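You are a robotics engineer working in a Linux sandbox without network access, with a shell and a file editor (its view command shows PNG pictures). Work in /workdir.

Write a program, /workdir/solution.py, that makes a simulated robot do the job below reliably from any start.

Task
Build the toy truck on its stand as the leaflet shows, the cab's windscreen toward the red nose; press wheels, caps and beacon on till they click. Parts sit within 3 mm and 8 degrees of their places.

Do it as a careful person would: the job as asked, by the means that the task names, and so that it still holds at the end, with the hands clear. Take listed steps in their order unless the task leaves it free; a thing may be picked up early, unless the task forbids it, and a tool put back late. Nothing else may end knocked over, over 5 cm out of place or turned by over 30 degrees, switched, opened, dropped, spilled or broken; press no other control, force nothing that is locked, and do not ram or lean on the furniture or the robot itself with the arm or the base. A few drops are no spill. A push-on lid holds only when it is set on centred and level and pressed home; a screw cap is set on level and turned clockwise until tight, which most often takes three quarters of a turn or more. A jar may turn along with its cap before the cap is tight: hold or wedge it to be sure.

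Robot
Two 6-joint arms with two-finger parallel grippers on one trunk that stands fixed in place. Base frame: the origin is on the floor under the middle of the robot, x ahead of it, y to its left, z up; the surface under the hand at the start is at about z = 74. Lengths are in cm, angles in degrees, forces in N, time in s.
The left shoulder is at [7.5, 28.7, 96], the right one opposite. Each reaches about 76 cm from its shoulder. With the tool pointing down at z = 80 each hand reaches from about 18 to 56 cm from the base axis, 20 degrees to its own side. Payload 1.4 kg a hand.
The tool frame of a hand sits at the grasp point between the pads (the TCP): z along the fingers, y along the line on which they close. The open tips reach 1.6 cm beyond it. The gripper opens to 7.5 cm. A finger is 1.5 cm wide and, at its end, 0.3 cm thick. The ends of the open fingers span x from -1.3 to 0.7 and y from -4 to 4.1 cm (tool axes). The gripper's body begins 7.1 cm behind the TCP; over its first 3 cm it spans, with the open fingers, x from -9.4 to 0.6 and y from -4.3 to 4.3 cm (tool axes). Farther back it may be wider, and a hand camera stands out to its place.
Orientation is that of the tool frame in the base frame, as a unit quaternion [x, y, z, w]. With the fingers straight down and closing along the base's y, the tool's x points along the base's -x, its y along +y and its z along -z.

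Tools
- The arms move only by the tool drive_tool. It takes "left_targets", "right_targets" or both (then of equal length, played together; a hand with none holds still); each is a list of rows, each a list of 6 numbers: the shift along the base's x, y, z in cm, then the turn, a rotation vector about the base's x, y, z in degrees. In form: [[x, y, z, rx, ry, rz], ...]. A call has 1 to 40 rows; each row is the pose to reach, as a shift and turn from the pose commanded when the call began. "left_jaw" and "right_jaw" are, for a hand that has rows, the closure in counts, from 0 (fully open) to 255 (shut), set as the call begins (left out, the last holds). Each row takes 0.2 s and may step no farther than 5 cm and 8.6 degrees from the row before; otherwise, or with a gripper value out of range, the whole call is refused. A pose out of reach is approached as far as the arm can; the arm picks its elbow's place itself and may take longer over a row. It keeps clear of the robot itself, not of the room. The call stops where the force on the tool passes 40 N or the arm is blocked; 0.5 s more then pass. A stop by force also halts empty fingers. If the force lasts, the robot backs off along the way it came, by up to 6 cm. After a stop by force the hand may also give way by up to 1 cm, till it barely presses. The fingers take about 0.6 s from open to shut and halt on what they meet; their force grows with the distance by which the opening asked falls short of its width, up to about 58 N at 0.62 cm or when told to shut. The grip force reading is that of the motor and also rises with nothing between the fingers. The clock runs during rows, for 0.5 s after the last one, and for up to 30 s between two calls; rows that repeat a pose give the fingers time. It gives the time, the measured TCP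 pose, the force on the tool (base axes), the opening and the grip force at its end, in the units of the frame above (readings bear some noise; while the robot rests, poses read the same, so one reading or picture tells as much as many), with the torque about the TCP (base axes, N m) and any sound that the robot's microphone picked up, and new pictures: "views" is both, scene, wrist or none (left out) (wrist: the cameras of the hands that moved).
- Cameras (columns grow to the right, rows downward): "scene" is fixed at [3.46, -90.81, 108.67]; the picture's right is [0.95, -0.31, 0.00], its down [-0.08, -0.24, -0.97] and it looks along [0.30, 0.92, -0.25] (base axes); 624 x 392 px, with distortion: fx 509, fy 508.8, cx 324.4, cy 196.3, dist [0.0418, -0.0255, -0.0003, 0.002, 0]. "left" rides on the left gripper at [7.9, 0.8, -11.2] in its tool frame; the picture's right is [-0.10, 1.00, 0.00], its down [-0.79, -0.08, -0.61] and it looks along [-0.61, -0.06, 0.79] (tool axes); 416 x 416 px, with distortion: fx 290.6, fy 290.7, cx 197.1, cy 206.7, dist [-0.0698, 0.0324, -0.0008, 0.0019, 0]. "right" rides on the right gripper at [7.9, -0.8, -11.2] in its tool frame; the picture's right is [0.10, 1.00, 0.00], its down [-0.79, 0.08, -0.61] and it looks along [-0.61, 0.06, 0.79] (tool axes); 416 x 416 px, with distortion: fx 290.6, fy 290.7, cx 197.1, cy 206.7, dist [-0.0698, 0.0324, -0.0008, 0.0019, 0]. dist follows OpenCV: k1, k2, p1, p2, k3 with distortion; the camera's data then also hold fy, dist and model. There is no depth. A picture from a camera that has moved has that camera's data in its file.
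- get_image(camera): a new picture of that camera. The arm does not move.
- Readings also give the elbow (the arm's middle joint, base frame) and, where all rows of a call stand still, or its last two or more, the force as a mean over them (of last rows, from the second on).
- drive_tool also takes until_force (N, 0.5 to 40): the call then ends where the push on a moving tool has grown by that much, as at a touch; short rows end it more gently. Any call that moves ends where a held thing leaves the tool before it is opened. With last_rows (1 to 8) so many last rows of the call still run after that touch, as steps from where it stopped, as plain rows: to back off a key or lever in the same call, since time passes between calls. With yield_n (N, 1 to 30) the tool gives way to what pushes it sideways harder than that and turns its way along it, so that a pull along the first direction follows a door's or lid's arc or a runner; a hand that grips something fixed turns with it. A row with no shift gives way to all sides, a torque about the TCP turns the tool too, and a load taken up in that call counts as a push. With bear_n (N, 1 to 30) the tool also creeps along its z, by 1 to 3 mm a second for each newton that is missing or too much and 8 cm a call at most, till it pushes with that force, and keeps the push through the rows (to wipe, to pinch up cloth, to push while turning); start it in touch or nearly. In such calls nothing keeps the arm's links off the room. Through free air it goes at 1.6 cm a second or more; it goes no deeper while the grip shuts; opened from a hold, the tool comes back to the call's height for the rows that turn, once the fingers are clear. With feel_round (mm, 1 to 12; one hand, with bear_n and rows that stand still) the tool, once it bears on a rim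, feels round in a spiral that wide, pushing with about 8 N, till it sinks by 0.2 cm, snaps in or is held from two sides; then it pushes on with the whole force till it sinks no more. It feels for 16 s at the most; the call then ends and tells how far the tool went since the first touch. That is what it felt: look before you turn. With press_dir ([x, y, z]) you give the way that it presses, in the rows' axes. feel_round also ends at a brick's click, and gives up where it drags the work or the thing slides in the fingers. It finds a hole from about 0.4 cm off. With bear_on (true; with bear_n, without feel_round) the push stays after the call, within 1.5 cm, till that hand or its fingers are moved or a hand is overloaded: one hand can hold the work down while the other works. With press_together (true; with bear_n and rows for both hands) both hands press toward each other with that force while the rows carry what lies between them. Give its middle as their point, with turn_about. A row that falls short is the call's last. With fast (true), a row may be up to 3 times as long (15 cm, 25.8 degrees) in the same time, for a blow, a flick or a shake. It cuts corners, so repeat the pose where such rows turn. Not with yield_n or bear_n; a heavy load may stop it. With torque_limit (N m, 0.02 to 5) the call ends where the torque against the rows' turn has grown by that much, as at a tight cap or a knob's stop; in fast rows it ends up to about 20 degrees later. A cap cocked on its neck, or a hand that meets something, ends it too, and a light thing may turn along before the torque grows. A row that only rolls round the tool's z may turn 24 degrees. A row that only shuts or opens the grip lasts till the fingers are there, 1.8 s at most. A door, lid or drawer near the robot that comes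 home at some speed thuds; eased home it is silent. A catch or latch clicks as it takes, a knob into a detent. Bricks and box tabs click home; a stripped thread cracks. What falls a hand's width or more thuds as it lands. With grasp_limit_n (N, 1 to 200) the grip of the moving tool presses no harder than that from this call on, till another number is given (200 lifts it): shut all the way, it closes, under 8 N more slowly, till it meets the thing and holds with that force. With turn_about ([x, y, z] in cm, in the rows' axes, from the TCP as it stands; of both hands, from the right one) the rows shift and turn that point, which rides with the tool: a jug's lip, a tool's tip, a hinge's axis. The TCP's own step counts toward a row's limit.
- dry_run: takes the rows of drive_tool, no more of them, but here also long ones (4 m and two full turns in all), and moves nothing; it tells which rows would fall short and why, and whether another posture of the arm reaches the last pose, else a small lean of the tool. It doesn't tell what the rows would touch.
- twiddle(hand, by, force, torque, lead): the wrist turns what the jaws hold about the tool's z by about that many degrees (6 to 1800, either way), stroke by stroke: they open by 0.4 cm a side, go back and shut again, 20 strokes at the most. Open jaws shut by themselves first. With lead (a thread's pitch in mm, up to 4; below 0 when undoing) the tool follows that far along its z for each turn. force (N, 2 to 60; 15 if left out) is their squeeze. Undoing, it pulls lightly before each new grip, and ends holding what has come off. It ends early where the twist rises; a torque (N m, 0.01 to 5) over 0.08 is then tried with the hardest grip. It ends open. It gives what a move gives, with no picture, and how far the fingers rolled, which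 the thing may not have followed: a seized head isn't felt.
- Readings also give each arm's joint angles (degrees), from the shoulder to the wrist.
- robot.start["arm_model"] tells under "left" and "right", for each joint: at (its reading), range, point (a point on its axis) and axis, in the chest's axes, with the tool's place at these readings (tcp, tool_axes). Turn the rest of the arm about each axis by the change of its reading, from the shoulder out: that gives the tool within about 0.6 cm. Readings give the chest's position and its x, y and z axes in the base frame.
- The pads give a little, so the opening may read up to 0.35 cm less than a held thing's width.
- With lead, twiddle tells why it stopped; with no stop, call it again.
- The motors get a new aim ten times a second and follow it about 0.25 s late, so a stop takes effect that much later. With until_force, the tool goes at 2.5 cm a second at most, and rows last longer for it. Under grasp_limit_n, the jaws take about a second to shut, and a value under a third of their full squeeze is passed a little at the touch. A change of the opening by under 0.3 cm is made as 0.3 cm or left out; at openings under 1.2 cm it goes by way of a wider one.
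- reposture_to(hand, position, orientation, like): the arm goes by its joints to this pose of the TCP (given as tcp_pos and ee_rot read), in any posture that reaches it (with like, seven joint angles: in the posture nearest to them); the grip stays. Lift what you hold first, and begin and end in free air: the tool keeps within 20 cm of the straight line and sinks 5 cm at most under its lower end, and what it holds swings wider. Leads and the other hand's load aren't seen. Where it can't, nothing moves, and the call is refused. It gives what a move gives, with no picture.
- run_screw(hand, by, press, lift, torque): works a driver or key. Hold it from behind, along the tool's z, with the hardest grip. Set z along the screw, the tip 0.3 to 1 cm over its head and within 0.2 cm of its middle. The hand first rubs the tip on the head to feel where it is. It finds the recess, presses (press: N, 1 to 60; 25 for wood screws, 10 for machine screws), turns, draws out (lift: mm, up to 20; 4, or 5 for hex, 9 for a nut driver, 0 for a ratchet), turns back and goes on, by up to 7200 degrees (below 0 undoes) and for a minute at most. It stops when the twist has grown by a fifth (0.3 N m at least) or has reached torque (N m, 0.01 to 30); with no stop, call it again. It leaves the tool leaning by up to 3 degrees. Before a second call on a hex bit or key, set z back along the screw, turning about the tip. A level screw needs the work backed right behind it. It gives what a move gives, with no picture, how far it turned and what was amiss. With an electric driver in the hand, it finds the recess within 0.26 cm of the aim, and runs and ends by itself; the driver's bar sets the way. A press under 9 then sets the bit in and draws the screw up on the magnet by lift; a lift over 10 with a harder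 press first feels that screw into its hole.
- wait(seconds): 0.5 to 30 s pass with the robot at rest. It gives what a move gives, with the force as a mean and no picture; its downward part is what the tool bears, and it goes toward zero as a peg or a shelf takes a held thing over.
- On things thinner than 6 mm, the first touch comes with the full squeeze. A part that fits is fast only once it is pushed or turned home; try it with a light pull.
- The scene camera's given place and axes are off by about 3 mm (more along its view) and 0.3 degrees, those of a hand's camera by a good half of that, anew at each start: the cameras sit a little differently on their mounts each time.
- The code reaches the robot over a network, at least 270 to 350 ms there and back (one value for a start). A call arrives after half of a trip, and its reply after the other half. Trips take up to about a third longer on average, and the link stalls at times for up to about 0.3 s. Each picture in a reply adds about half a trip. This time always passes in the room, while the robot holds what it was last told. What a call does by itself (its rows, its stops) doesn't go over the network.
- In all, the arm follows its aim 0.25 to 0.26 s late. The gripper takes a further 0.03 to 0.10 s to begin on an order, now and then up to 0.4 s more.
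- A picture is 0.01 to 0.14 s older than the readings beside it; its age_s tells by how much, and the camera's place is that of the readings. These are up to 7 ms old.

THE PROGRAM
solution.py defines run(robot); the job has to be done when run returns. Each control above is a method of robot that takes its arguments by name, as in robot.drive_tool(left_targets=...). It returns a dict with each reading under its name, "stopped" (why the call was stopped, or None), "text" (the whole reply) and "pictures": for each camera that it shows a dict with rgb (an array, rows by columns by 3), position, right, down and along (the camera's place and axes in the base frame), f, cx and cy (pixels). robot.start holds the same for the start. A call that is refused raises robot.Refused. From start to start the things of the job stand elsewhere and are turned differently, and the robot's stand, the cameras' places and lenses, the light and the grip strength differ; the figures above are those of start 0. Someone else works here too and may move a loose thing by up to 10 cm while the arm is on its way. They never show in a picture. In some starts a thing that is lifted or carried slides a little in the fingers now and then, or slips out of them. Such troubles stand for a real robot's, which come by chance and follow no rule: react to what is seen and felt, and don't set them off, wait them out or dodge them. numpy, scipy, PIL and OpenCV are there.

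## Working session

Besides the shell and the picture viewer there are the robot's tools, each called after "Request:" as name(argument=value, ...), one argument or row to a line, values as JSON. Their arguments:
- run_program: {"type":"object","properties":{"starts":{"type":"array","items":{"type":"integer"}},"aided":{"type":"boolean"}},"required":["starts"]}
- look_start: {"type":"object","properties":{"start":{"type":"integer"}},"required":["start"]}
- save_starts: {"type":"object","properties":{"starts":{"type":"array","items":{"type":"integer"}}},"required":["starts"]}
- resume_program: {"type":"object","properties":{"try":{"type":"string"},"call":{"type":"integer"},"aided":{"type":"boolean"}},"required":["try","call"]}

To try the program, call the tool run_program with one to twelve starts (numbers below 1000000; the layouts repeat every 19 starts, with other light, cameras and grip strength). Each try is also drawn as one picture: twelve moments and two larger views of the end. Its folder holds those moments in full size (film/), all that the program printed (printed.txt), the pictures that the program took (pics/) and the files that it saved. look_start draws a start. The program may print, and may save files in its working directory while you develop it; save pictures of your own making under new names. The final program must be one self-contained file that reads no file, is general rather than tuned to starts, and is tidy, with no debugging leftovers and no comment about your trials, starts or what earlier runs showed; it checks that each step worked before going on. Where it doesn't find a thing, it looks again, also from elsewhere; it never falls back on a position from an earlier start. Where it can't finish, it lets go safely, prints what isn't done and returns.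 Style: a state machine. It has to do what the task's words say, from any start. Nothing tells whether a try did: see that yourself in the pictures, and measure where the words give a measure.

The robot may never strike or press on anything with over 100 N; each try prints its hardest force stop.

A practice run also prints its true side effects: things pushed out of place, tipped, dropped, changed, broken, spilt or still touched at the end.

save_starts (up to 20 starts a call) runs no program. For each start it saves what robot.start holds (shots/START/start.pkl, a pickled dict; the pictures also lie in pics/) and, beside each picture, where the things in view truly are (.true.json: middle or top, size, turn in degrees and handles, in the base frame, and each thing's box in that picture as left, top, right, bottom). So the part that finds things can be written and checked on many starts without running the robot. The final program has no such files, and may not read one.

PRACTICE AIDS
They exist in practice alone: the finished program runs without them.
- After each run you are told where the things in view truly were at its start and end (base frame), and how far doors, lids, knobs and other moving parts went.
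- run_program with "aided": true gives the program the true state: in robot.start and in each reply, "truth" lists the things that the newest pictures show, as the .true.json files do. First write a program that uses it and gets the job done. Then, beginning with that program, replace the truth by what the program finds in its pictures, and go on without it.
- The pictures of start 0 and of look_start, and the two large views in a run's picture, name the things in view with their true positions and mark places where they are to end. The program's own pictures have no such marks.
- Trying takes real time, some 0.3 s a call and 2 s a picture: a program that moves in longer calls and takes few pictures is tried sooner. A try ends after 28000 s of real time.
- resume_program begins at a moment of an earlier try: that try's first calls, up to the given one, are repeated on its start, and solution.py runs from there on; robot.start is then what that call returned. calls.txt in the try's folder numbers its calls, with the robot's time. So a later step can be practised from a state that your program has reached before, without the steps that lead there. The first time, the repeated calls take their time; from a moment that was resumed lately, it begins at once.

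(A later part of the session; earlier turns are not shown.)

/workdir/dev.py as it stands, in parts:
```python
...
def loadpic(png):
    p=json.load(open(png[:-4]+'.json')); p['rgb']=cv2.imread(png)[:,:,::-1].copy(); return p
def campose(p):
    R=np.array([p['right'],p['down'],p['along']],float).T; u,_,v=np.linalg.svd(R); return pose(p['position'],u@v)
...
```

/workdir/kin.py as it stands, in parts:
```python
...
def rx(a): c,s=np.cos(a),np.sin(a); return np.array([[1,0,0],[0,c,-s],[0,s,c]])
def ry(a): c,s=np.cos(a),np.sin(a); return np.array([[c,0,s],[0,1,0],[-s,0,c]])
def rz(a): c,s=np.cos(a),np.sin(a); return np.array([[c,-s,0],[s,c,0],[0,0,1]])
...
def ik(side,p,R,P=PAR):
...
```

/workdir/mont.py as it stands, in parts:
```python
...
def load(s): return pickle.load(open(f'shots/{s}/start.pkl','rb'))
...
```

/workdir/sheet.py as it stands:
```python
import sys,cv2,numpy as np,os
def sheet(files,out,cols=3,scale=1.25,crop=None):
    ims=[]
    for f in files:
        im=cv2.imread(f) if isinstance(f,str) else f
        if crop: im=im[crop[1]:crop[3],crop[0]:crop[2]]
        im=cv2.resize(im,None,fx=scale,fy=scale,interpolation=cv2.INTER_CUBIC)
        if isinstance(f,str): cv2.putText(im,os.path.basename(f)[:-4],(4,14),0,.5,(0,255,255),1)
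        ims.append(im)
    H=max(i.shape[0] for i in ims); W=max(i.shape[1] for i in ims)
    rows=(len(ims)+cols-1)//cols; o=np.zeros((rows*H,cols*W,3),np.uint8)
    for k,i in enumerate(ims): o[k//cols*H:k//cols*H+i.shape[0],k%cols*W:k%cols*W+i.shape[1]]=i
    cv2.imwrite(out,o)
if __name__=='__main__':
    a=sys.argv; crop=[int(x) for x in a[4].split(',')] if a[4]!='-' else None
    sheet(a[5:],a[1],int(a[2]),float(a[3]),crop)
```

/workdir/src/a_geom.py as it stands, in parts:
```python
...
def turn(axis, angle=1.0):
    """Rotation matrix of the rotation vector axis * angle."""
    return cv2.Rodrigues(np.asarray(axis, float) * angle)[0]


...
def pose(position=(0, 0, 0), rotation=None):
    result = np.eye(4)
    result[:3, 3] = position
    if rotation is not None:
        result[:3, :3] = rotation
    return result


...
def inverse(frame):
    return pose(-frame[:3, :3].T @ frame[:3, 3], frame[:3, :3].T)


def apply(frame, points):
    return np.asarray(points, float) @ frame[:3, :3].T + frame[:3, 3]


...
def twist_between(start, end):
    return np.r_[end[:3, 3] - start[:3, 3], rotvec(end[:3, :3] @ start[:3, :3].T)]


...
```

View /workdir/v/a.png

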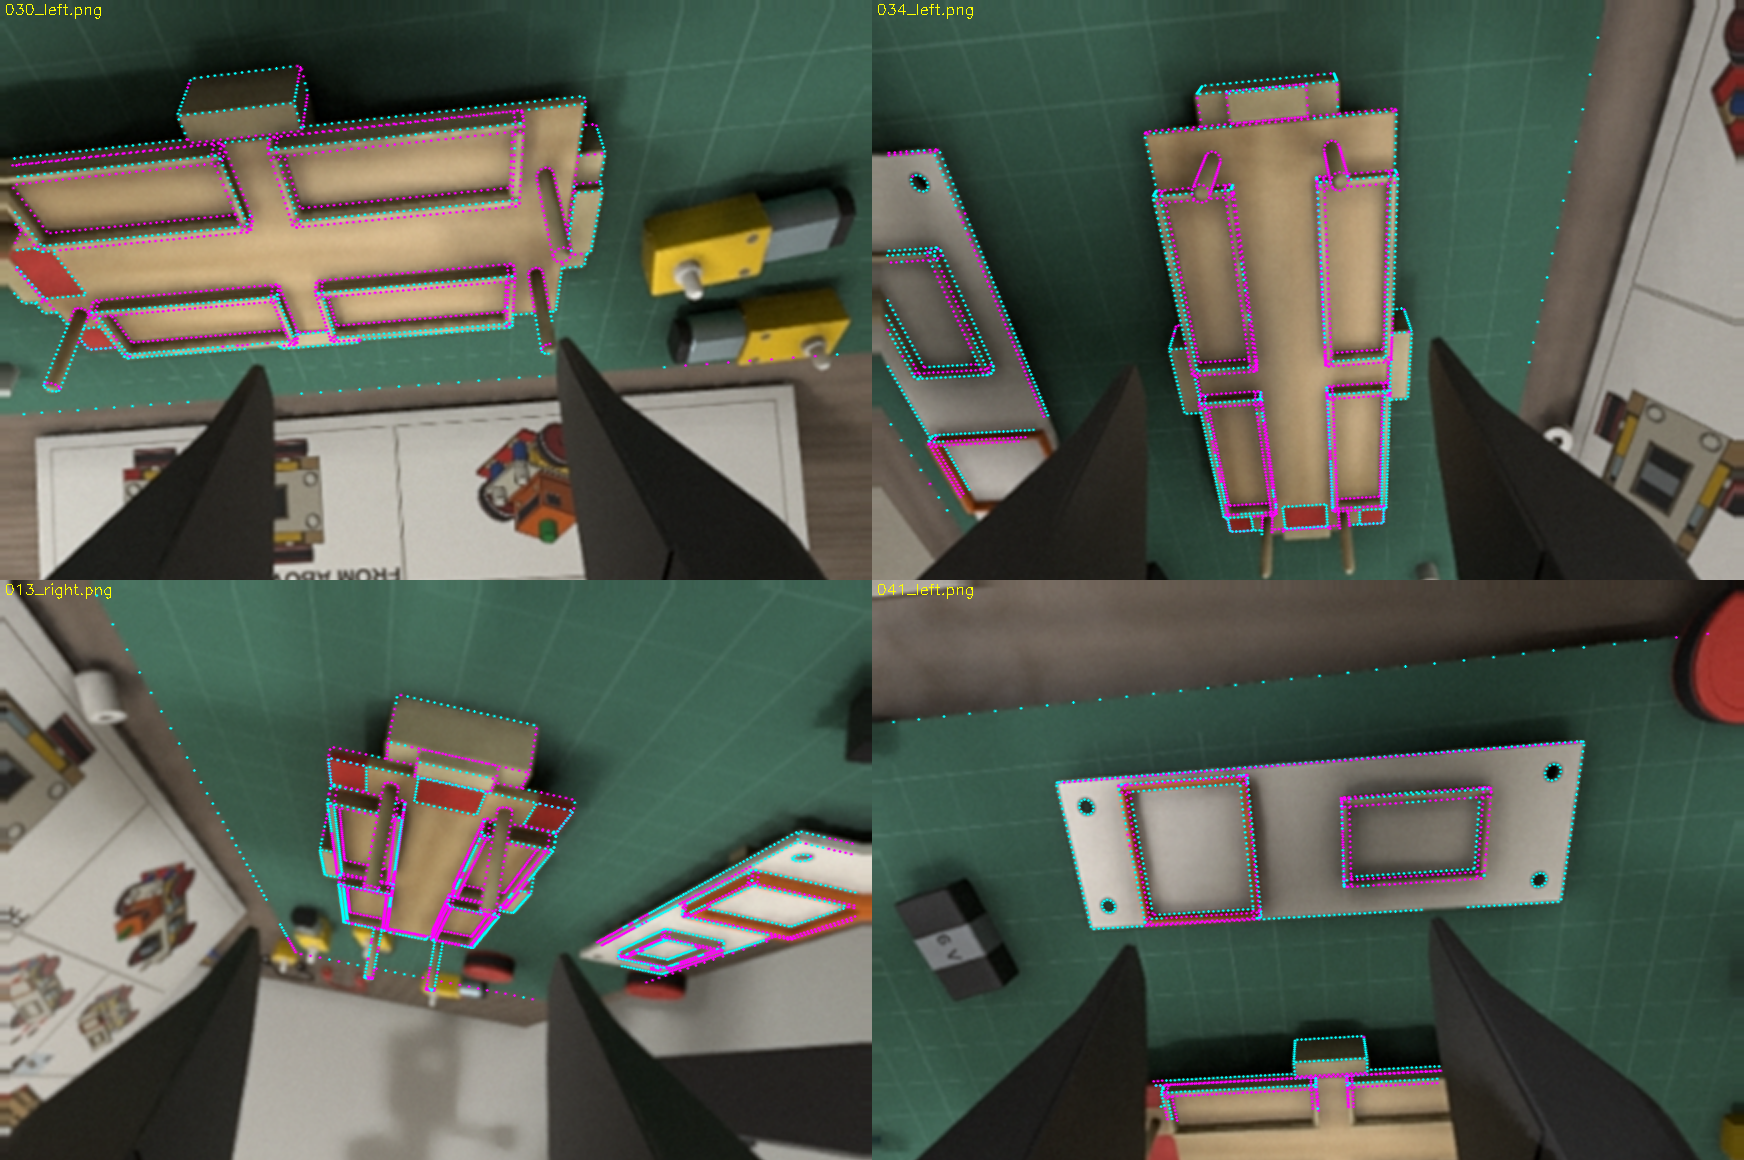

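```bash
cd /workdir; cat > t3.py <<'E'
from dev import *
import kin
p,cams=pickle.load(open('ba.pkl','rb'))
def chain(side,q):
    P=kin.PAR; out=[]
    R=np.eye(3); o=np.array([P[0],side*P[1],P[2]]); out.append((o,-side*EZ)); R=kin.rz(-side*q[0]); o=o+R@[P[3],0,0]
    out.append((o,R[:,1])); R=R@kin.ry(q[1]); o=o+R@[0,0,P[4]]
    out.append((o,R[:,1])); R=R@kin.ry(q[2]); o=o+R@[-P[6],0,P[5]]
    out.append((o,R[:,1])); R=R@kin.ry(q[3]); o=o+R@[0,0,P[7]]
    out.append((o,-side*R[:,0])); R=R@kin.rx(-side*(q[4]-np.pi/2))
    out.append((o,-side*R[:,2])); R=R@kin.rz(-side*q[5])
    return out,pose(o+R@[P[9],0,P[8]],R)
def torques(side,q):
    J,T=chain(side,q); o=[j[0] for j in J]
    ms=[(1,1.3,(o[1]+o[2])/2),(2,1.0,(o[2]+o[3])/2),(3,.45,(o[3]+o[4])/2),(4,.4,apply(T,[-4.4,0,-15])),(5,.7,apply(T,[-4.,0,-8]))]
    return np.array([sum(m*9.81*.01*np.cross(c-J[j][0],-EZ)@J[j][1] for k,m,c in ms if k>=j) for j in range(6)])
st=pickle.load(open('shots/0/start.pkl','rb'))
for h,side in (('right',-1),('left',1)):
    T0=pose(st[h+'_tcp_pos'],Rotation.from_quat(st[h+'_ee_rot']).as_matrix()); M=inverse(T0)@campose(st['pictures'][h])
    D=[]
    for n,c in cams.items():
        if h in n and n[:3] not in ('002','005','008','026'):
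            g=campose(loadpic('runs/004_start0/pics/'+n))@inverse(M); q=kin.ik(side,g[:3,3],g[:3,:3]); t=c@inverse(M); qt=kin.ik(side,t[:3,3],t[:3,:3])
            D.append((n,q,torques(side,q),c)); print(n[:3],np.round(q/DEG),np.round((qt-q)/DEG,1),np.round(D[-1][2],2))
    for mode in (0,1,2):
        def res(x,show=False):
            r=[x[:6]/(3*DEG),x[6:12]/(np.array([.3,.3,.3,2,2,2])*DEG if mode else 1e-7),x[12:15]/.2,x[15:18]/(.3*DEG),x[18:24]/(DEG if mode>1 else 1e-7)]
            for n,q,t,c in D:
                T=chain(side,q+x[:6]+x[6:12]*t+x[18:24]*np.tanh(t/.05))[1]@M@pose(x[12:15],turn(x[15:18]))
                look=pose((0,-5,20)); e=twist_between(T@look,c@look); r+=[e[:3]/.05,e[3:]/(.2*DEG)]
                if show: E.append(np.r_[e[:3],e[3:]/DEG])
            return np.concatenate(r)
        s=least_squares(res,np.zeros(24),loss='soft_l1',x_scale=.01); E=[]; res(s.x,True); print(mode,s.x[:6]/DEG,s.x[6:12]/DEG,s.x[18:]/DEG,s.x[12:15],s.x[15:18]/DEG,'\n   rms',np.sqrt(np.mean(np.array(E)**2,0)))
E
python3 t3.py
```

```text
000 [26.  7. 97. 76. 90. 26.] [ 1.7 -4.1  4.8 -5.7 -1.1 -0.2] [ 0.    6.04  5.04 -0.03  0.01 -0.  ]
004 [27. 53. 57. 70. 90. 27.] [ 0.8 -5.3 10.  -9.4 -0.9 -0.9] [ 0.   11.66  5.   -0.04  0.02  0.  ]
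006 [ 33.  31.  95.  38. 101.  32.] [ 1.3 -3.   5.2 -6.5 -0.4 -0.7] [ 0.    9.38  5.14  0.44 -0.1   0.  ]
009 [37. 58. 40. 83. 90. -8.] [  1.3  -7.1  12.1 -11.2  -0.7  -0.6] [ 0.   12.02  5.   -0.04 -0.01  0.  ]
010 [ 35.  45.  70.  66.  90. -55.] [ 1.2 -4.1  7.6 -8.  -1.  -0.8] [ 0.   10.78  4.96 -0.03 -0.02 -0.  ]
012 [ 23.  30.  93.  45.  63. -64.] [ 0.7 -4.   6.5 -7.6 -0.6 -1.2] [ 0.    9.2   5.11  0.31  0.27 -0.  ]
013 [  8.  29. 106.  37.  46. -79.] [ 0.1 -4.   6.3 -7.6 -0.7 -1.6] [0.   8.6  4.53 0.19 0.43 0.  ]
014 [ 39.  44.  65.  71.  90. -91.] [ 1.2 -4.3  7.7 -7.9 -1.  -0.8] [ 0.   10.77  5.05 -0.   -0.03 -0.  ]
016 [ 34.  25. 103.  29.  85. -10.] [ 1.5 -3.2  5.1 -6.5 -0.3 -0.9] [ 0.    8.74  5.27  0.63  0.05 -0.  ]
017 [32. 54. 46. 80. 90. 61.] [  1.2  -5.9  11.2 -10.   -0.9  -0.9] [ 0.   11.76  5.04 -0.02  0.02  0.  ]
019 [31. 49. 57. 75. 90. 90.] [ 1.2 -4.8  9.  -8.9 -0.7 -1. ] [ 0.   11.29  5.06 -0.01  0.03  0.  ]
020 [23. 39. 74. 59. 72. 24.] [ 1.  -4.4  7.5 -8.1 -0.7 -1. ] [ 0.   10.44  5.19  0.19  0.21 -0.01]
022 [43. 30. 68. 82. 90. 42.] [ 1.9 -3.5  5.6 -6.8 -1.  -0.1] [ 0.    9.2   5.03 -0.02  0.02 -0.  ]
023 [41. 39. 82. 67. 83. 40.] [ 1.7 -3.1  5.3 -7.3 -0.8 -0.1] [ 0.    9.79  4.62 -0.24  0.09  0.  ]
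024 [ 53.  25.  97.  58.  90. -36.] [ 1.8 -2.4  4.2 -6.2 -1.1  0.1] [ 0.    8.33  4.78 -0.04 -0.02 -0.  ]
0 [ 0.952 -3.1    5.026 -6.337 -1.002 -0.979] [-0.  0.  0. -0.  0.  0.] [-0. -0.  0. -0.  0.  0.] [ 0.067 -0.212 -0.04 ] [-0.199  0.001 -0.048] 
   rms [0.321 0.377 0.276 0.304 0.584 0.196]
1 [ 0.869 -6.145  0.867 -6.764 -1.361 -1.016] [-0.     0.246  1.039 -1.384  3.361  0.123] [ 0. -0.  0. -0. -0.  0.] [ 0.086 -0.127  0.075] [-0.142 -0.018 -0.076] 
   rms [0.154 0.316 0.2   0.538 0.689 0.159]
2 [ 0.899 -5.821  0.826 -6.84  -1.337 -0.983] [-0.     0.25   1.05  -0.863  5.627  0.09 ] [-0.    -0.31   0.089 -0.158 -0.597  0.494] [ 0.078 -0.053  0.066] [-0.277 -0.082 -0.128] 
   rms [0.15  0.296 0.202 0.53  0.71  0.124]
000 [41. 12. 83. 85. 90. 41.] [ 0.2 -0.8  0.6 -0.4 -0.8  1. ] [ 0.    6.67  4.99 -0.02  0.01  0.  ]
030 [ 40.  40.  80.  44. 103.  38.] [-0.2 -1.3  2.4 -1.7 -0.8  0.3] [ 0.   10.59  5.28  0.41 -0.12  0.  ]
032 [ 49.  62.  40.  65. 105.  46.] [-0.1 -2.5  5.5 -3.5 -0.7  0.3] [ 0.   12.74  5.43  0.36 -0.14  0.  ]
033 [ 53.  34.  94.  27. 120.  47.] [-0.2 -0.6  1.8 -1.2 -0.9  0.2] [ 0.    9.9   5.23  0.63 -0.28  0.  ]
034 [ 41.  58.  45.  77.  90. -48.] [-0.3 -1.4  3.  -2.3 -1.2  0.5] [ 0.   12.1   5.06 -0.01 -0.02  0.  ]
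036 [ 31.  35.  85.  43.  65. -55.] [-0.7 -0.9  1.6 -1.3 -1.2  0.1] [ 0.   10.03  5.3   0.44  0.25  0.  ]
037 [ 18.  30. 106.  27.  48. -65.] [-0.9 -0.9  1.2 -0.9 -1.2 -0. ] [0.   8.9  4.73 0.43 0.4  0.  ]
038 [42. 33. 90. 31. 89. -3.] [-0.4 -1.2  2.3 -1.7 -0.9  0.1] [0.   9.98 5.46 0.67 0.01 0.  ]
040 [31. 47. 61. 62. 74. 32.] [-0.4 -1.8  3.2 -2.2 -0.7  0.1] [ 0.   11.37  5.34  0.27  0.2  -0.01]
041 [47. 51. 61. 75. 83. 46.] [-0.4 -1.3  2.7 -2.2 -0.9  0.3] [ 0.   11.24  4.82 -0.2   0.1  -0.  ]
042 [ 59.  38.  77.  65.  90. -31.] [-0.5 -0.5  1.6 -1.7 -1.3  0.4] [ 0.   10.05  4.94 -0.03 -0.01 -0.  ]
044 [ 43.   9. 129.  17.  65. -41.] [-0.7 -0.7  1.2 -1.  -1.1 -0. ] [0.   6.15 4.88 0.66 0.23 0.  ]
0 [-0.449 -0.04   1.035 -1.255 -1.363  0.083] [-0.  0.  0.  0.  0.  0.] [-0. -0.  0.  0.  0.  0.] [ 0.013  0.059 -0.375] [-0.258  0.282  0.171] 
   rms [0.117 0.076 0.167 0.21  0.273 0.167]
1 [-0.498 -1.43   0.728 -0.883 -1.395  0.083] [-0.     0.1    0.036  0.539  1.273  0.191] [ 0. -0.  0.  0.  0.  0.] [-0.005 -0.141 -0.134] [-0.366  0.232  0.159] 
   rms [0.075 0.066 0.145 0.226 0.285 0.137]
2 [-0.505 -1.295  0.745 -0.872 -1.4    0.087] [0.    0.099 0.017 0.414 1.074 0.121] [ 0.    -0.133  0.081  0.06   0.046  0.741] [-0.008 -0.145 -0.132] [-0.353  0.232  0.162] 
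   rms [0.073 0.065 0.144 0.23  0.292 0.124]
```

```bash
cd /workdir; cat > t4.py <<'E'
from dev import *
import kin
exec(open('t3.py').read().split("st=pickle")[0].split("cams=pickle.load(open('ba.pkl','rb'))")[1])
p,cams=pickle.load(open('ba.pkl','rb'))
st=pickle.load(open('shots/0/start.pkl','rb'))
def fkx(side,q,dq,geo):
    P=kin.PAR
    g=lambda i: pose(geo[6*i:6*i+3],turn(geo[6*i+3:6*i+6]))
    q=q+dq
    return pose((P[0],side*P[1],P[2]))@g(0)@pose((0,0,0),kin.rz(-side*q[0]))@pose((P[3],0,0))@g(1)@pose((0,0,0),kin.ry(q[1]))@pose((0,0,P[4]))@g(2)@pose((0,0,0),kin.ry(q[2]))@pose((-P[6],0,P[5]))@g(3)@pose((0,0,0),kin.ry(q[3]))@pose((0,0,P[7]))@g(4)@pose((0,0,0),kin.rx(-side*(q[4]-np.pi/2)))@g(5)@pose((0,0,0),kin.rz(-side*q[5]))@pose((P[9],0,P[8]))@g(6)
for h,side in (('right',-1),('left',1)):
    T0=pose(st[h+'_tcp_pos'],Rotation.from_quat(st[h+'_ee_rot']).as_matrix()); M=inverse(T0)@campose(st['pictures'][h])
    D=[]
    for n,c in cams.items():
        if h in n and n[:3] not in ('002','005','008','026'):
            g=campose(loadpic('runs/004_start0/pics/'+n))@inverse(M); q=kin.ik(side,g[:3,3],g[:3,:3])
            D.append((n,q,torques(side,q),c))
    q0=np.array([35,40,75,60,90,0])*DEG
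    for name,(comp,gain,gt,gr) in dict(off=(0,0,0,0),comp=(1,0,0,0),gain=(0,1,0,0),len=(0,0,1,0),rot=(0,0,0,1),geo=(0,0,1,1),gc=(1,1,0,0),geoc=(1,0,1,1),all=(1,1,1,1)).items():
        sig=np.r_[[3*DEG]*6,np.array([.3,.3,.3,2,2,2])*DEG*comp,[.04*gain]*6,np.tile([.4*gt]*3+[1*DEG*gr]*3,6),[.2]*3,[.3*DEG]*3]+1e-7
        def err(x,d):
            x=x*sig; n,q,t,c=d; T=fkx(side,q,x[:6]+x[6:12]*t+x[12:18]*(q-q0),x[18:])@M
            look=pose((0,-5,20)); e=twist_between(T@look,c@look); return np.r_[e[:3]/.05,e[3:]/(.2*DEG)]
        s=least_squares(lambda x:np.concatenate([x]+[err(x,d) for d in D]),np.zeros(len(sig)),max_nfev=6)
        n=len(sig); J=s.jac[n:]; r=s.fun[n:]; Hi=np.linalg.inv(s.jac.T@s.jac); loo=[]
        for i in range(len(D)):
            Ji=J[6*i:6*i+6]; loo.append(np.linalg.solve(np.eye(6)-Ji@Hi@Ji.T,r[6*i:6*i+6])*np.r_[[.05]*3,[.2]*3])
        print(h,name,'cost %.0f'%s.cost,'loo',np.sqrt(np.mean(np.array(loo)**2,0)))
        x=s.x*sig
        if name in('gain','gc','all'): print('    off',x[:6]/DEG,'comp',x[6:12]/DEG,'gain',x[12:18])
        if name in ('len','geo'): print((x[18:].reshape(7,6)/np.r_[1,1,1,DEG,DEG,DEG]).round(2).tolist())
E
python3 t4.py
```

```text
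right off cost 932 loo [0.327 0.403 0.245 0.637 0.915 0.281]
right comp cost 601 loo [0.203 0.368 0.24  0.636 0.749 0.201]
right gain cost 496 loo [0.257 0.25  0.303 0.528 0.794 0.447]
    off [ 1.051 -3.49   5.406 -6.198 -1.185 -1.028] comp [-0.  0.  0.  0. -0.  0.] gain [ 0.034  0.009 -0.018 -0.011 -0.018 -0.   ]
right len cost 206 loo [0.234 0.193 0.203 0.234 0.374 0.151]
[[-1.58, 0.1, 0.03, 0.0, -0.0, -0.0], [-0.38, 0.01, 0.03, -0.0, 0.0, 0.0], [-0.04, 0.01, -0.06, -0.0, 0.0, -0.0], [0.16, 0.01, 0.28, 0.0, 0.0, -0.0], [-0.03, 0.01, 0.26, 0.0, -0.0, 0.0], [-0.03, 0.37, -0.2, 0.0, -0.0, -0.0], [0.03, 0.06, -0.05, -0.11, -0.12, -0.04]]
right rot cost 427 loo [0.193 0.297 0.236 0.407 0.434 0.22 ]
right geo cost 184 loo [0.222 0.193 0.253 0.253 0.369 0.15 ]
[[-1.56, 0.17, 0.1, -0.25, 0.41, 0.02], [-0.42, -0.14, 0.09, -1.01, -0.09, 0.05], [-0.06, -0.14, -0.05, -0.01, 0.08, -0.38], [0.13, -0.14, 0.29, -0.14, -0.45, 0.37], [-0.04, -0.14, 0.12, -0.16, -0.42, 0.77], [-0.04, 0.27, -0.04, -0.16, -0.02, -0.26], [0.0, 0.07, -0.01, -0.11, -0.12, -0.04]]
right gc cost 445 loo [0.273 0.266 0.284 0.541 0.802 0.431]
    off [ 1.078 -9.611  5.938 -6.467 -1.113 -0.976] comp [-0.     0.59  -0.07   1.065 -4.62   0.483] gain [ 0.033 -0.049 -0.01   0.01  -0.066 -0.001]
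right geoc cost 170 loo [0.213 0.182 0.262 0.263 0.475 0.154]
right all cost 143 loo [0.232 0.183 0.251 0.235 0.472 0.161]
    off [ 0.256 -5.377 -2.672 -3.926 -1.471 -2.319] comp [ 0.     0.587  0.571 -1.229 -3.639 -0.047] gain [ 0.003 -0.057  0.014 -0.009 -0.049 -0.001]
left off cost 130 loo [0.128 0.084 0.178 0.327 0.365 0.185]
left comp cost 95 loo [0.103 0.083 0.179 0.324 0.34  0.15 ]
left gain cost 96 loo [0.146 0.077 0.222 0.308 0.315 0.179]
    off [-0.544 -0.435  1.162 -1.012 -1.466  0.059] comp [-0. -0.  0.  0.  0. -0.] gain [ 0.004  0.006 -0.005 -0.008 -0.009 -0.001]
left len cost 48 loo [0.065 0.074 0.277 0.098 0.158 0.175]
[[0.01, -0.02, -0.28, 0.0, -0.0, -0.0], [-0.85, -0.03, -0.28, 0.0, 0.0, -0.0], [0.04, -0.03, -0.01, 0.0, 0.0, 0.0], [-0.04, -0.03, 0.14, -0.0, 0.0, -0.0], [-0.12, -0.03, -0.08, -0.0, 0.0, 0.0], [-0.12, -0.42, -0.39, -0.0, -0.0, 0.0], [0.02, 0.09, -0.1, 0.01, -0.2, -0.01]]
left rot cost 41 loo [0.084 0.086 0.089 0.18  0.167 0.13 ]
left geo cost 17 loo [0.053 0.074 0.135 0.173 0.187 0.131]
[[-0.17, -0.22, -0.26, 0.93, -0.61, 0.07], [-0.48, -0.05, -0.25, -0.59, 0.05, 0.08], [0.03, -0.05, 0.06, 0.23, -0.05, 0.24], [-0.01, -0.05, 0.0, 0.11, -0.03, -0.08], [0.04, -0.05, -0.12, 0.16, -0.06, 0.11], [0.04, 0.03, -0.41, 0.16, -0.22, -0.01], [-0.01, 0.09, -0.1, 0.0, -0.18, -0.02]]
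left gc cost 86 loo [0.126 0.071 0.241 0.321 0.342 0.172]
    off [-0.541 -0.162  1.248 -1.242 -1.42   0.084] comp [-0.    -0.029 -0.01   1.004  1.009  0.305] gain [ 0.004  0.012 -0.003  0.007  0.002 -0.001]
left geoc cost 14 loo [0.049 0.082 0.122 0.22  0.137 0.136]
left all cost 12 loo [0.049 0.086 0.147 0.196 0.157 0.163]
    off [-0.609  0.478 -0.402 -0.68  -1.473  0.1  ] comp [-0.     0.02   0.032  0.593  0.786  0.089] gain [-0.002  0.001  0.002  0.006 -0.    -0.003]
```

```bash
cd /workdir; ls -la . src runs v | head -120; wc -l src/*.py *.py
```

```text
.:
total 108
drwxr-xr-x  8 agent agent 4096 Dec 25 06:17 .
drwxr-xr-x 22 root  root  4096 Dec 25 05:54 ..
-rw-r--r--  1 agent agent 6824 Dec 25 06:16 ba.pkl
-rw-r--r--  1 agent agent 1335 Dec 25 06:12 c1.py
-rw-r--r--  1 agent agent 1418 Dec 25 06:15 dev.py
-rw-r--r--  1 agent agent 1357 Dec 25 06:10 g1.py
-rw-r--r--  1 agent agent 1240 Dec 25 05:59 geo.py
-rw-r--r--  1 agent agent 1790 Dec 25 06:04 kin.py
-rw-r--r--  1 agent agent  883 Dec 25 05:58 m2.py
-rw-r--r--  1 agent agent  920 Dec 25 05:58 m3.py
-rw-r--r--  1 agent agent  411 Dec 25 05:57 mont.py
drwxr-xr-x  2 agent agent 4096 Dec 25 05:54 pics
drwxr-xr-x  6 agent agent 4096 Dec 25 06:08 runs
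-rw-r--r--  1 agent agent  830 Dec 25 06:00 sheet.py
drwxr-xr-x 21 agent agent 4096 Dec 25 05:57 shots
-rw-r--r--  1 agent agent 4636 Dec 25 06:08 solution.py
drwxr-xr-x  2 agent agent 4096 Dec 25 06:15 src
drwxr-xr-x  3 agent agent 4096 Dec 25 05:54 start0
-rw-r--r--  1 agent agent 2276 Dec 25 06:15 t1.py
-rw-r--r--  1 agent agent 5157 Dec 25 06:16 t2.py
-rw-r--r--  1 agent agent 2229 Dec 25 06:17 t3.py
-rw-r--r--  1 agent agent 2302 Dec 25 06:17 t4.py
drwxr-xr-x  2 agent agent 4096 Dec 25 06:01 v
-rw-r--r--  1 agent agent 3779 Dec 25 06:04 xlib.py

runs:
total 24
drwxr-xr-x 6 agent agent 4096 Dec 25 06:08 .
drwxr-xr-x 8 agent agent 4096 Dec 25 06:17 ..
drwxr-xr-x 3 agent agent 4096 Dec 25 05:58 002_start7
drwxr-xr-x 4 agent agent 4096 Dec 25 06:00 003_start0
drwxr-xr-x 4 agent agent 4096 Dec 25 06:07 004_start0
drwxr-xr-x 4 agent agent 4096 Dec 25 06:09 005_start0

src:
total 32
drwxr-xr-x 2 agent agent  4096 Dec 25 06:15 .
drwxr-xr-x 8 agent agent  4096 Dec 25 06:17 ..
-rw-r--r-- 1 agent agent  2949 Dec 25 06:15 a_geom.py
-rw-r--r-- 1 agent agent  5876 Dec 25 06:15 b_shapes.py
-rw-r--r-- 1 agent agent 10741 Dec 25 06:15 d_vision.py

v:
total 18032
drwxr-xr-x 2 agent agent    4096 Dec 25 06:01 .
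drwxr-xr-x 8 agent agent    4096 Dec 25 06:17 ..
-rw-r--r-- 1 agent agent 2320433 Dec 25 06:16 a.png
-rw-r--r-- 1 agent agent 1941303 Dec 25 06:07 b.png
-rw-r--r-- 1 agent agent 2197517 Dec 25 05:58 m0.png
-rw-r--r-- 1 agent agent 2210559 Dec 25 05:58 m12.png
-rw-r--r-- 1 agent agent  358924 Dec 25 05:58 m18.png
-rw-r--r-- 1 agent agent 2225533 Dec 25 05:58 m6.png
-rw-r--r-- 1 agent agent 2660124 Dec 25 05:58 mr.png
-rw-r--r-- 1 agent agent 1325217 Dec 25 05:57 s0_left.png
-rw-r--r-- 1 agent agent 1316740 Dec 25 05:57 s0_right.png
-rw-r--r-- 1 agent agent 1883032 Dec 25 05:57 s0_scene.png
  102 src/a_geom.py
  112 src/b_shapes.py
  207 src/d_vision.py
   22 c1.py
   25 dev.py
   18 g1.py
   26 geo.py
   34 kin.py
   18 m2.py
   14 m3.py
    8 mont.py
   16 sheet.py
   82 solution.py
   24 t1.py
   79 t2.py
   33 t3.py
   31 t4.py
   63 xlib.py
  914 total
```

```bash
cd /workdir; cat src/a_geom.py src/b_shapes.py
```

```text
"""Builds the toy truck on its stand, step by step as the leaflet shows.

Lengths are in cm, angles in radians unless a name says degrees, and poses are 4 x 4 matrices.
"""
import cv2
import numpy as np
from scipy.optimize import least_squares
from scipy.spatial import ConvexHull
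from scipy.spatial.transform import Rotation

# ---------------------------------------------------------------- geometry

DEG = np.pi / 180
EX, EY, EZ = np.eye(3)


def unit(v):
    v = np.asarray(v, float)
    return v / (np.linalg.norm(v, axis=-1, keepdims=True) + 1e-12)


def turn(axis, angle=1.0):
    """Rotation matrix of the rotation vector axis * angle."""
    return cv2.Rodrigues(np.asarray(axis, float) * angle)[0]


def rotvec(matrix):
    return Rotation.from_matrix(matrix).as_rotvec()


def pose(position=(0, 0, 0), rotation=None):
    result = np.eye(4)
    result[:3, 3] = position
    if rotation is not None:
        result[:3, :3] = rotation
    return result


def flat_pose(x, y, z, yaw):
    return pose((x, y, z), turn(EZ, yaw))


def yaw_of(frame):
    return np.arctan2(frame[1, 0], frame[0, 0])


def inverse(frame):
    return pose(-frame[:3, :3].T @ frame[:3, 3], frame[:3, :3].T)


def apply(frame, points):
    return np.asarray(points, float) @ frame[:3, :3].T + frame[:3, 3]


def shifted(frame, offset):
    return pose(frame[:3, 3] + offset, frame[:3, :3])


def twisted(frame, twist):
    """The frame shifted by twist[:3] and turned about its origin by twist[3:], in base axes."""
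    return pose(frame[:3, 3] + twist[:3], turn(twist[3:]) @ frame[:3, :3])


def twist_between(start, end):
    return np.r_[end[:3, 3] - start[:3, 3], rotvec(end[:3, :3] @ start[:3, :3].T)]


def about(point, rotation):
    """The motion that turns space about a point."""
    return pose(point - rotation @ point, rotation)


def swing(source, target):
    """The least rotation that takes one direction into another."""
    axis = np.cross(source, target)
    angle = np.arctan2(np.linalg.norm(axis), np.dot(source, target))
    if np.linalg.norm(axis) < 1e-9:
        axis = np.cross(source, np.eye(3)[np.argmin(np.abs(source))])
    return turn(unit(axis), angle)


def axes_from(y_axis, z_axis):
    """Rotation with the given y axis and a z axis as near as may be to the given one."""
    y_axis = unit(y_axis)
    x_axis = unit(np.cross(y_axis, z_axis))
    return np.column_stack([x_axis, y_axis, np.cross(x_axis, y_axis)])


def angle_between(a, b):
    return np.arccos(np.clip(np.dot(unit(a), unit(b)), -1, 1))


def spread(shift, rotation, axes=None):
    """Covariance of a twist from its deviations (cm, degrees) along the given axes."""
    deviations = np.r_[np.broadcast_to(shift, 3), np.broadcast_to(rotation, 3) * DEG]
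    basis = np.kron(np.eye(2), np.eye(3) if axes is None else axes)
    return basis @ np.diag(deviations ** 2) @ basis.T


def ramp(value, zero, one):
    return np.clip((value - zero) / (one - zero), 0, 1)


# ---------------------------------------------------------------- shapes

class Solid:
    """A convex prism: an outline in x and y that runs from low to high in z."""

    def __init__(self, outline, low, high, colour, top=None, smooth=False, frame=None, taper=1.0):
        outline = np.asarray(outline, float)
        middle = outline.mean(axis=0)
        count = len(outline)
        frame = np.eye(4) if frame is None else frame
        lower = np.c_[outline, np.full(count, low)]
        upper = np.c_[middle + (outline - middle) * taper, np.full(count, high)]
        self.corners = apply(frame, np.r_[lower, upper])
        lower, upper = self.corners[:count], self.corners[count:]
        sides = unit(np.cross(np.roll(lower, -1, axis=0) - lower, upper - lower))
        normals = np.r_[sides, [-frame[:3, 2], frame[:3, 2]]]
        anchors = np.r_[lower, [lower[0], upper[0]]]
        self.planes = np.c_[normals, -(normals * anchors).sum(axis=1)]
        self.colours = [colour] * (count + 1) + [top or colour]
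        self.edges = []
        for i in range(count):
            j = (i + 1) % count
            self.edges += [(lower[i], lower[j], i, count, True), (upper[j], upper[i], i, count + 1, True),
                           (lower[j], upper[j], i, j, not smooth)]


def rectangle(x_low, x_high, y_low, y_high):
    (x0, x1), (y0, y1) = sorted((x_low, x_high)), sorted((y_low, y_high))
    return np.array([[x0, y0], [x1, y0], [x1, y1], [x0, y1]], float)


def circle(radius, x=0.0, y=0.0, count=24):
    angles = (np.arange(count) + 0.5) * 2 * np.pi / count
    reach = radius * (1 + (np.pi / count) ** 2 / 3)
    return np.c_[x + reach * np.cos(angles), y + reach * np.sin(angles)]


def box(x_low, x_high, y_low, y_high, z_low, z_high, colour, **options):
    return Solid(rectangle(x_low, x_high, y_low, y_high), z_low, z_high, colour, **options)


def cylinder(radius, low, high, colour, x=0.0, y=0.0, count=24, **options):
    return Solid(circle(radius, x, y, count), low, high, colour, smooth=True, **options)


def fence(x_low, x_high, y_low, y_high, wall, height, colour):
    """Four low walls whose outer faces form the given rectangle."""
    (x0, x1), (y0, y1) = sorted((x_low, x_high)), sorted((y_low, y_high))
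    return [box(x0, x1, y0, y0 + wall, 0, height, colour), box(x0, x1, y1 - wall, y1, 0, height, colour),
            box(x0, x0 + wall, y0, y1, 0, height, colour), box(x1 - wall, x1, y0, y1, 0, height, colour)]


def patch(outline, height, colour, ground, frame=None):
    """A flat mark of one colour on a face of another."""
    frame = np.eye(4) if frame is None else frame
    return apply(frame, np.c_[outline, np.full(len(outline), height)]), frame[:3, 2], colour, ground


class Shape:
    """A rigid thing of solids and marks, with points along the edges that a camera can find.

    Each point has a tangent and, for the faces to its left and right, a normal and a colour.
    Solids given as plain take up room and hide things, but their edges are not sought.
    """

    def __init__(self, solids, marks=(), plain=(), step=0.2, creases=True):
        self.solids = list(solids) + list(plain)
        self.corners = np.concatenate([solid.corners for solid in self.solids])
        self.planes = np.concatenate([solid.planes for solid in self.solids])
        self.first_plane = np.cumsum([0] + [len(solid.planes) for solid in self.solids[:-1]])
        self.middle = (self.corners.min(axis=0) + self.corners.max(axis=0)) / 2
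        self.radius = np.linalg.norm(self.corners - self.middle, axis=1).max()
        lines = [(a, b, solid.planes[left, :3], solid.planes[right, :3], solid.colours[left],
                  solid.colours[right], sharp and (creases or solid.colours[left] != solid.colours[right]))
                 for solid in solids for a, b, left, right, sharp in solid.edges]
        for outline, normal, colour, ground in marks:
            lines += [(a, b, normal, normal, colour, ground, True)
                      for a, b in zip(outline, np.roll(outline, -1, axis=0))]
        rows = []
        for a, b, left, right, left_colour, right_colour, sharp in lines:
            length = np.linalg.norm(b - a)
            count = max(1, int(round(length / step)))
            for share in (np.arange(count) + 0.5) / count:
                rows.append([*(a + share * (b - a)), *((b - a) / length), *left, *right,
                             COLOURS.index(left_colour), COLOURS.index(right_colour), sharp,
                             length / count / step])
        rows = np.array(rows, float).reshape(-1, 16)
        self.points, self.tangents, self.left, self.right = (rows[:, i:i + 3] for i in (0, 3, 6, 9))
        self.colours = rows[:, 12:14].astype(int)
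        self.sharp = rows[:, 14] > 0
        self.weights = np.minimum(rows[:, 15], 1)

    def hides(self, eye, points, grow=0.0, short=0.06):
        """Which of the points (own frame) lie in or behind this shape, seen from the eye."""
        start = self.planes[:, :3] @ eye + self.planes[:, 3] - grow
        rays = points - eye
        rate = rays @ self.planes[:, :3].T
        crossing = -start / np.where(np.abs(rate) < 1e-9, 1e-9, rate)
        entry = np.maximum.reduceat(np.where(rate < 0, crossing, 0), self.first_plane, axis=1)
        leave = np.minimum.reduceat(np.where(rate >= 0, crossing, 9), self.first_plane, axis=1)
        limit = 1 - short / np.linalg.norm(rays, axis=1)
        return (entry < np.minimum(leave, limit[:, None])).any(axis=1)

    def distance(self, points):
        """A lower bound of each point's distance from the shape, negative inside it."""
        heights = points @ self.planes[:, :3].T + self.planes[:, 3]
        return np.maximum.reduceat(heights, self.first_plane, axis=1).min(axis=1)


COLOURS = ['any', 'mat', 'wood', 'red', 'orange', 'yellow', 'blue', 'green', 'white', 'grey', 'black']
```

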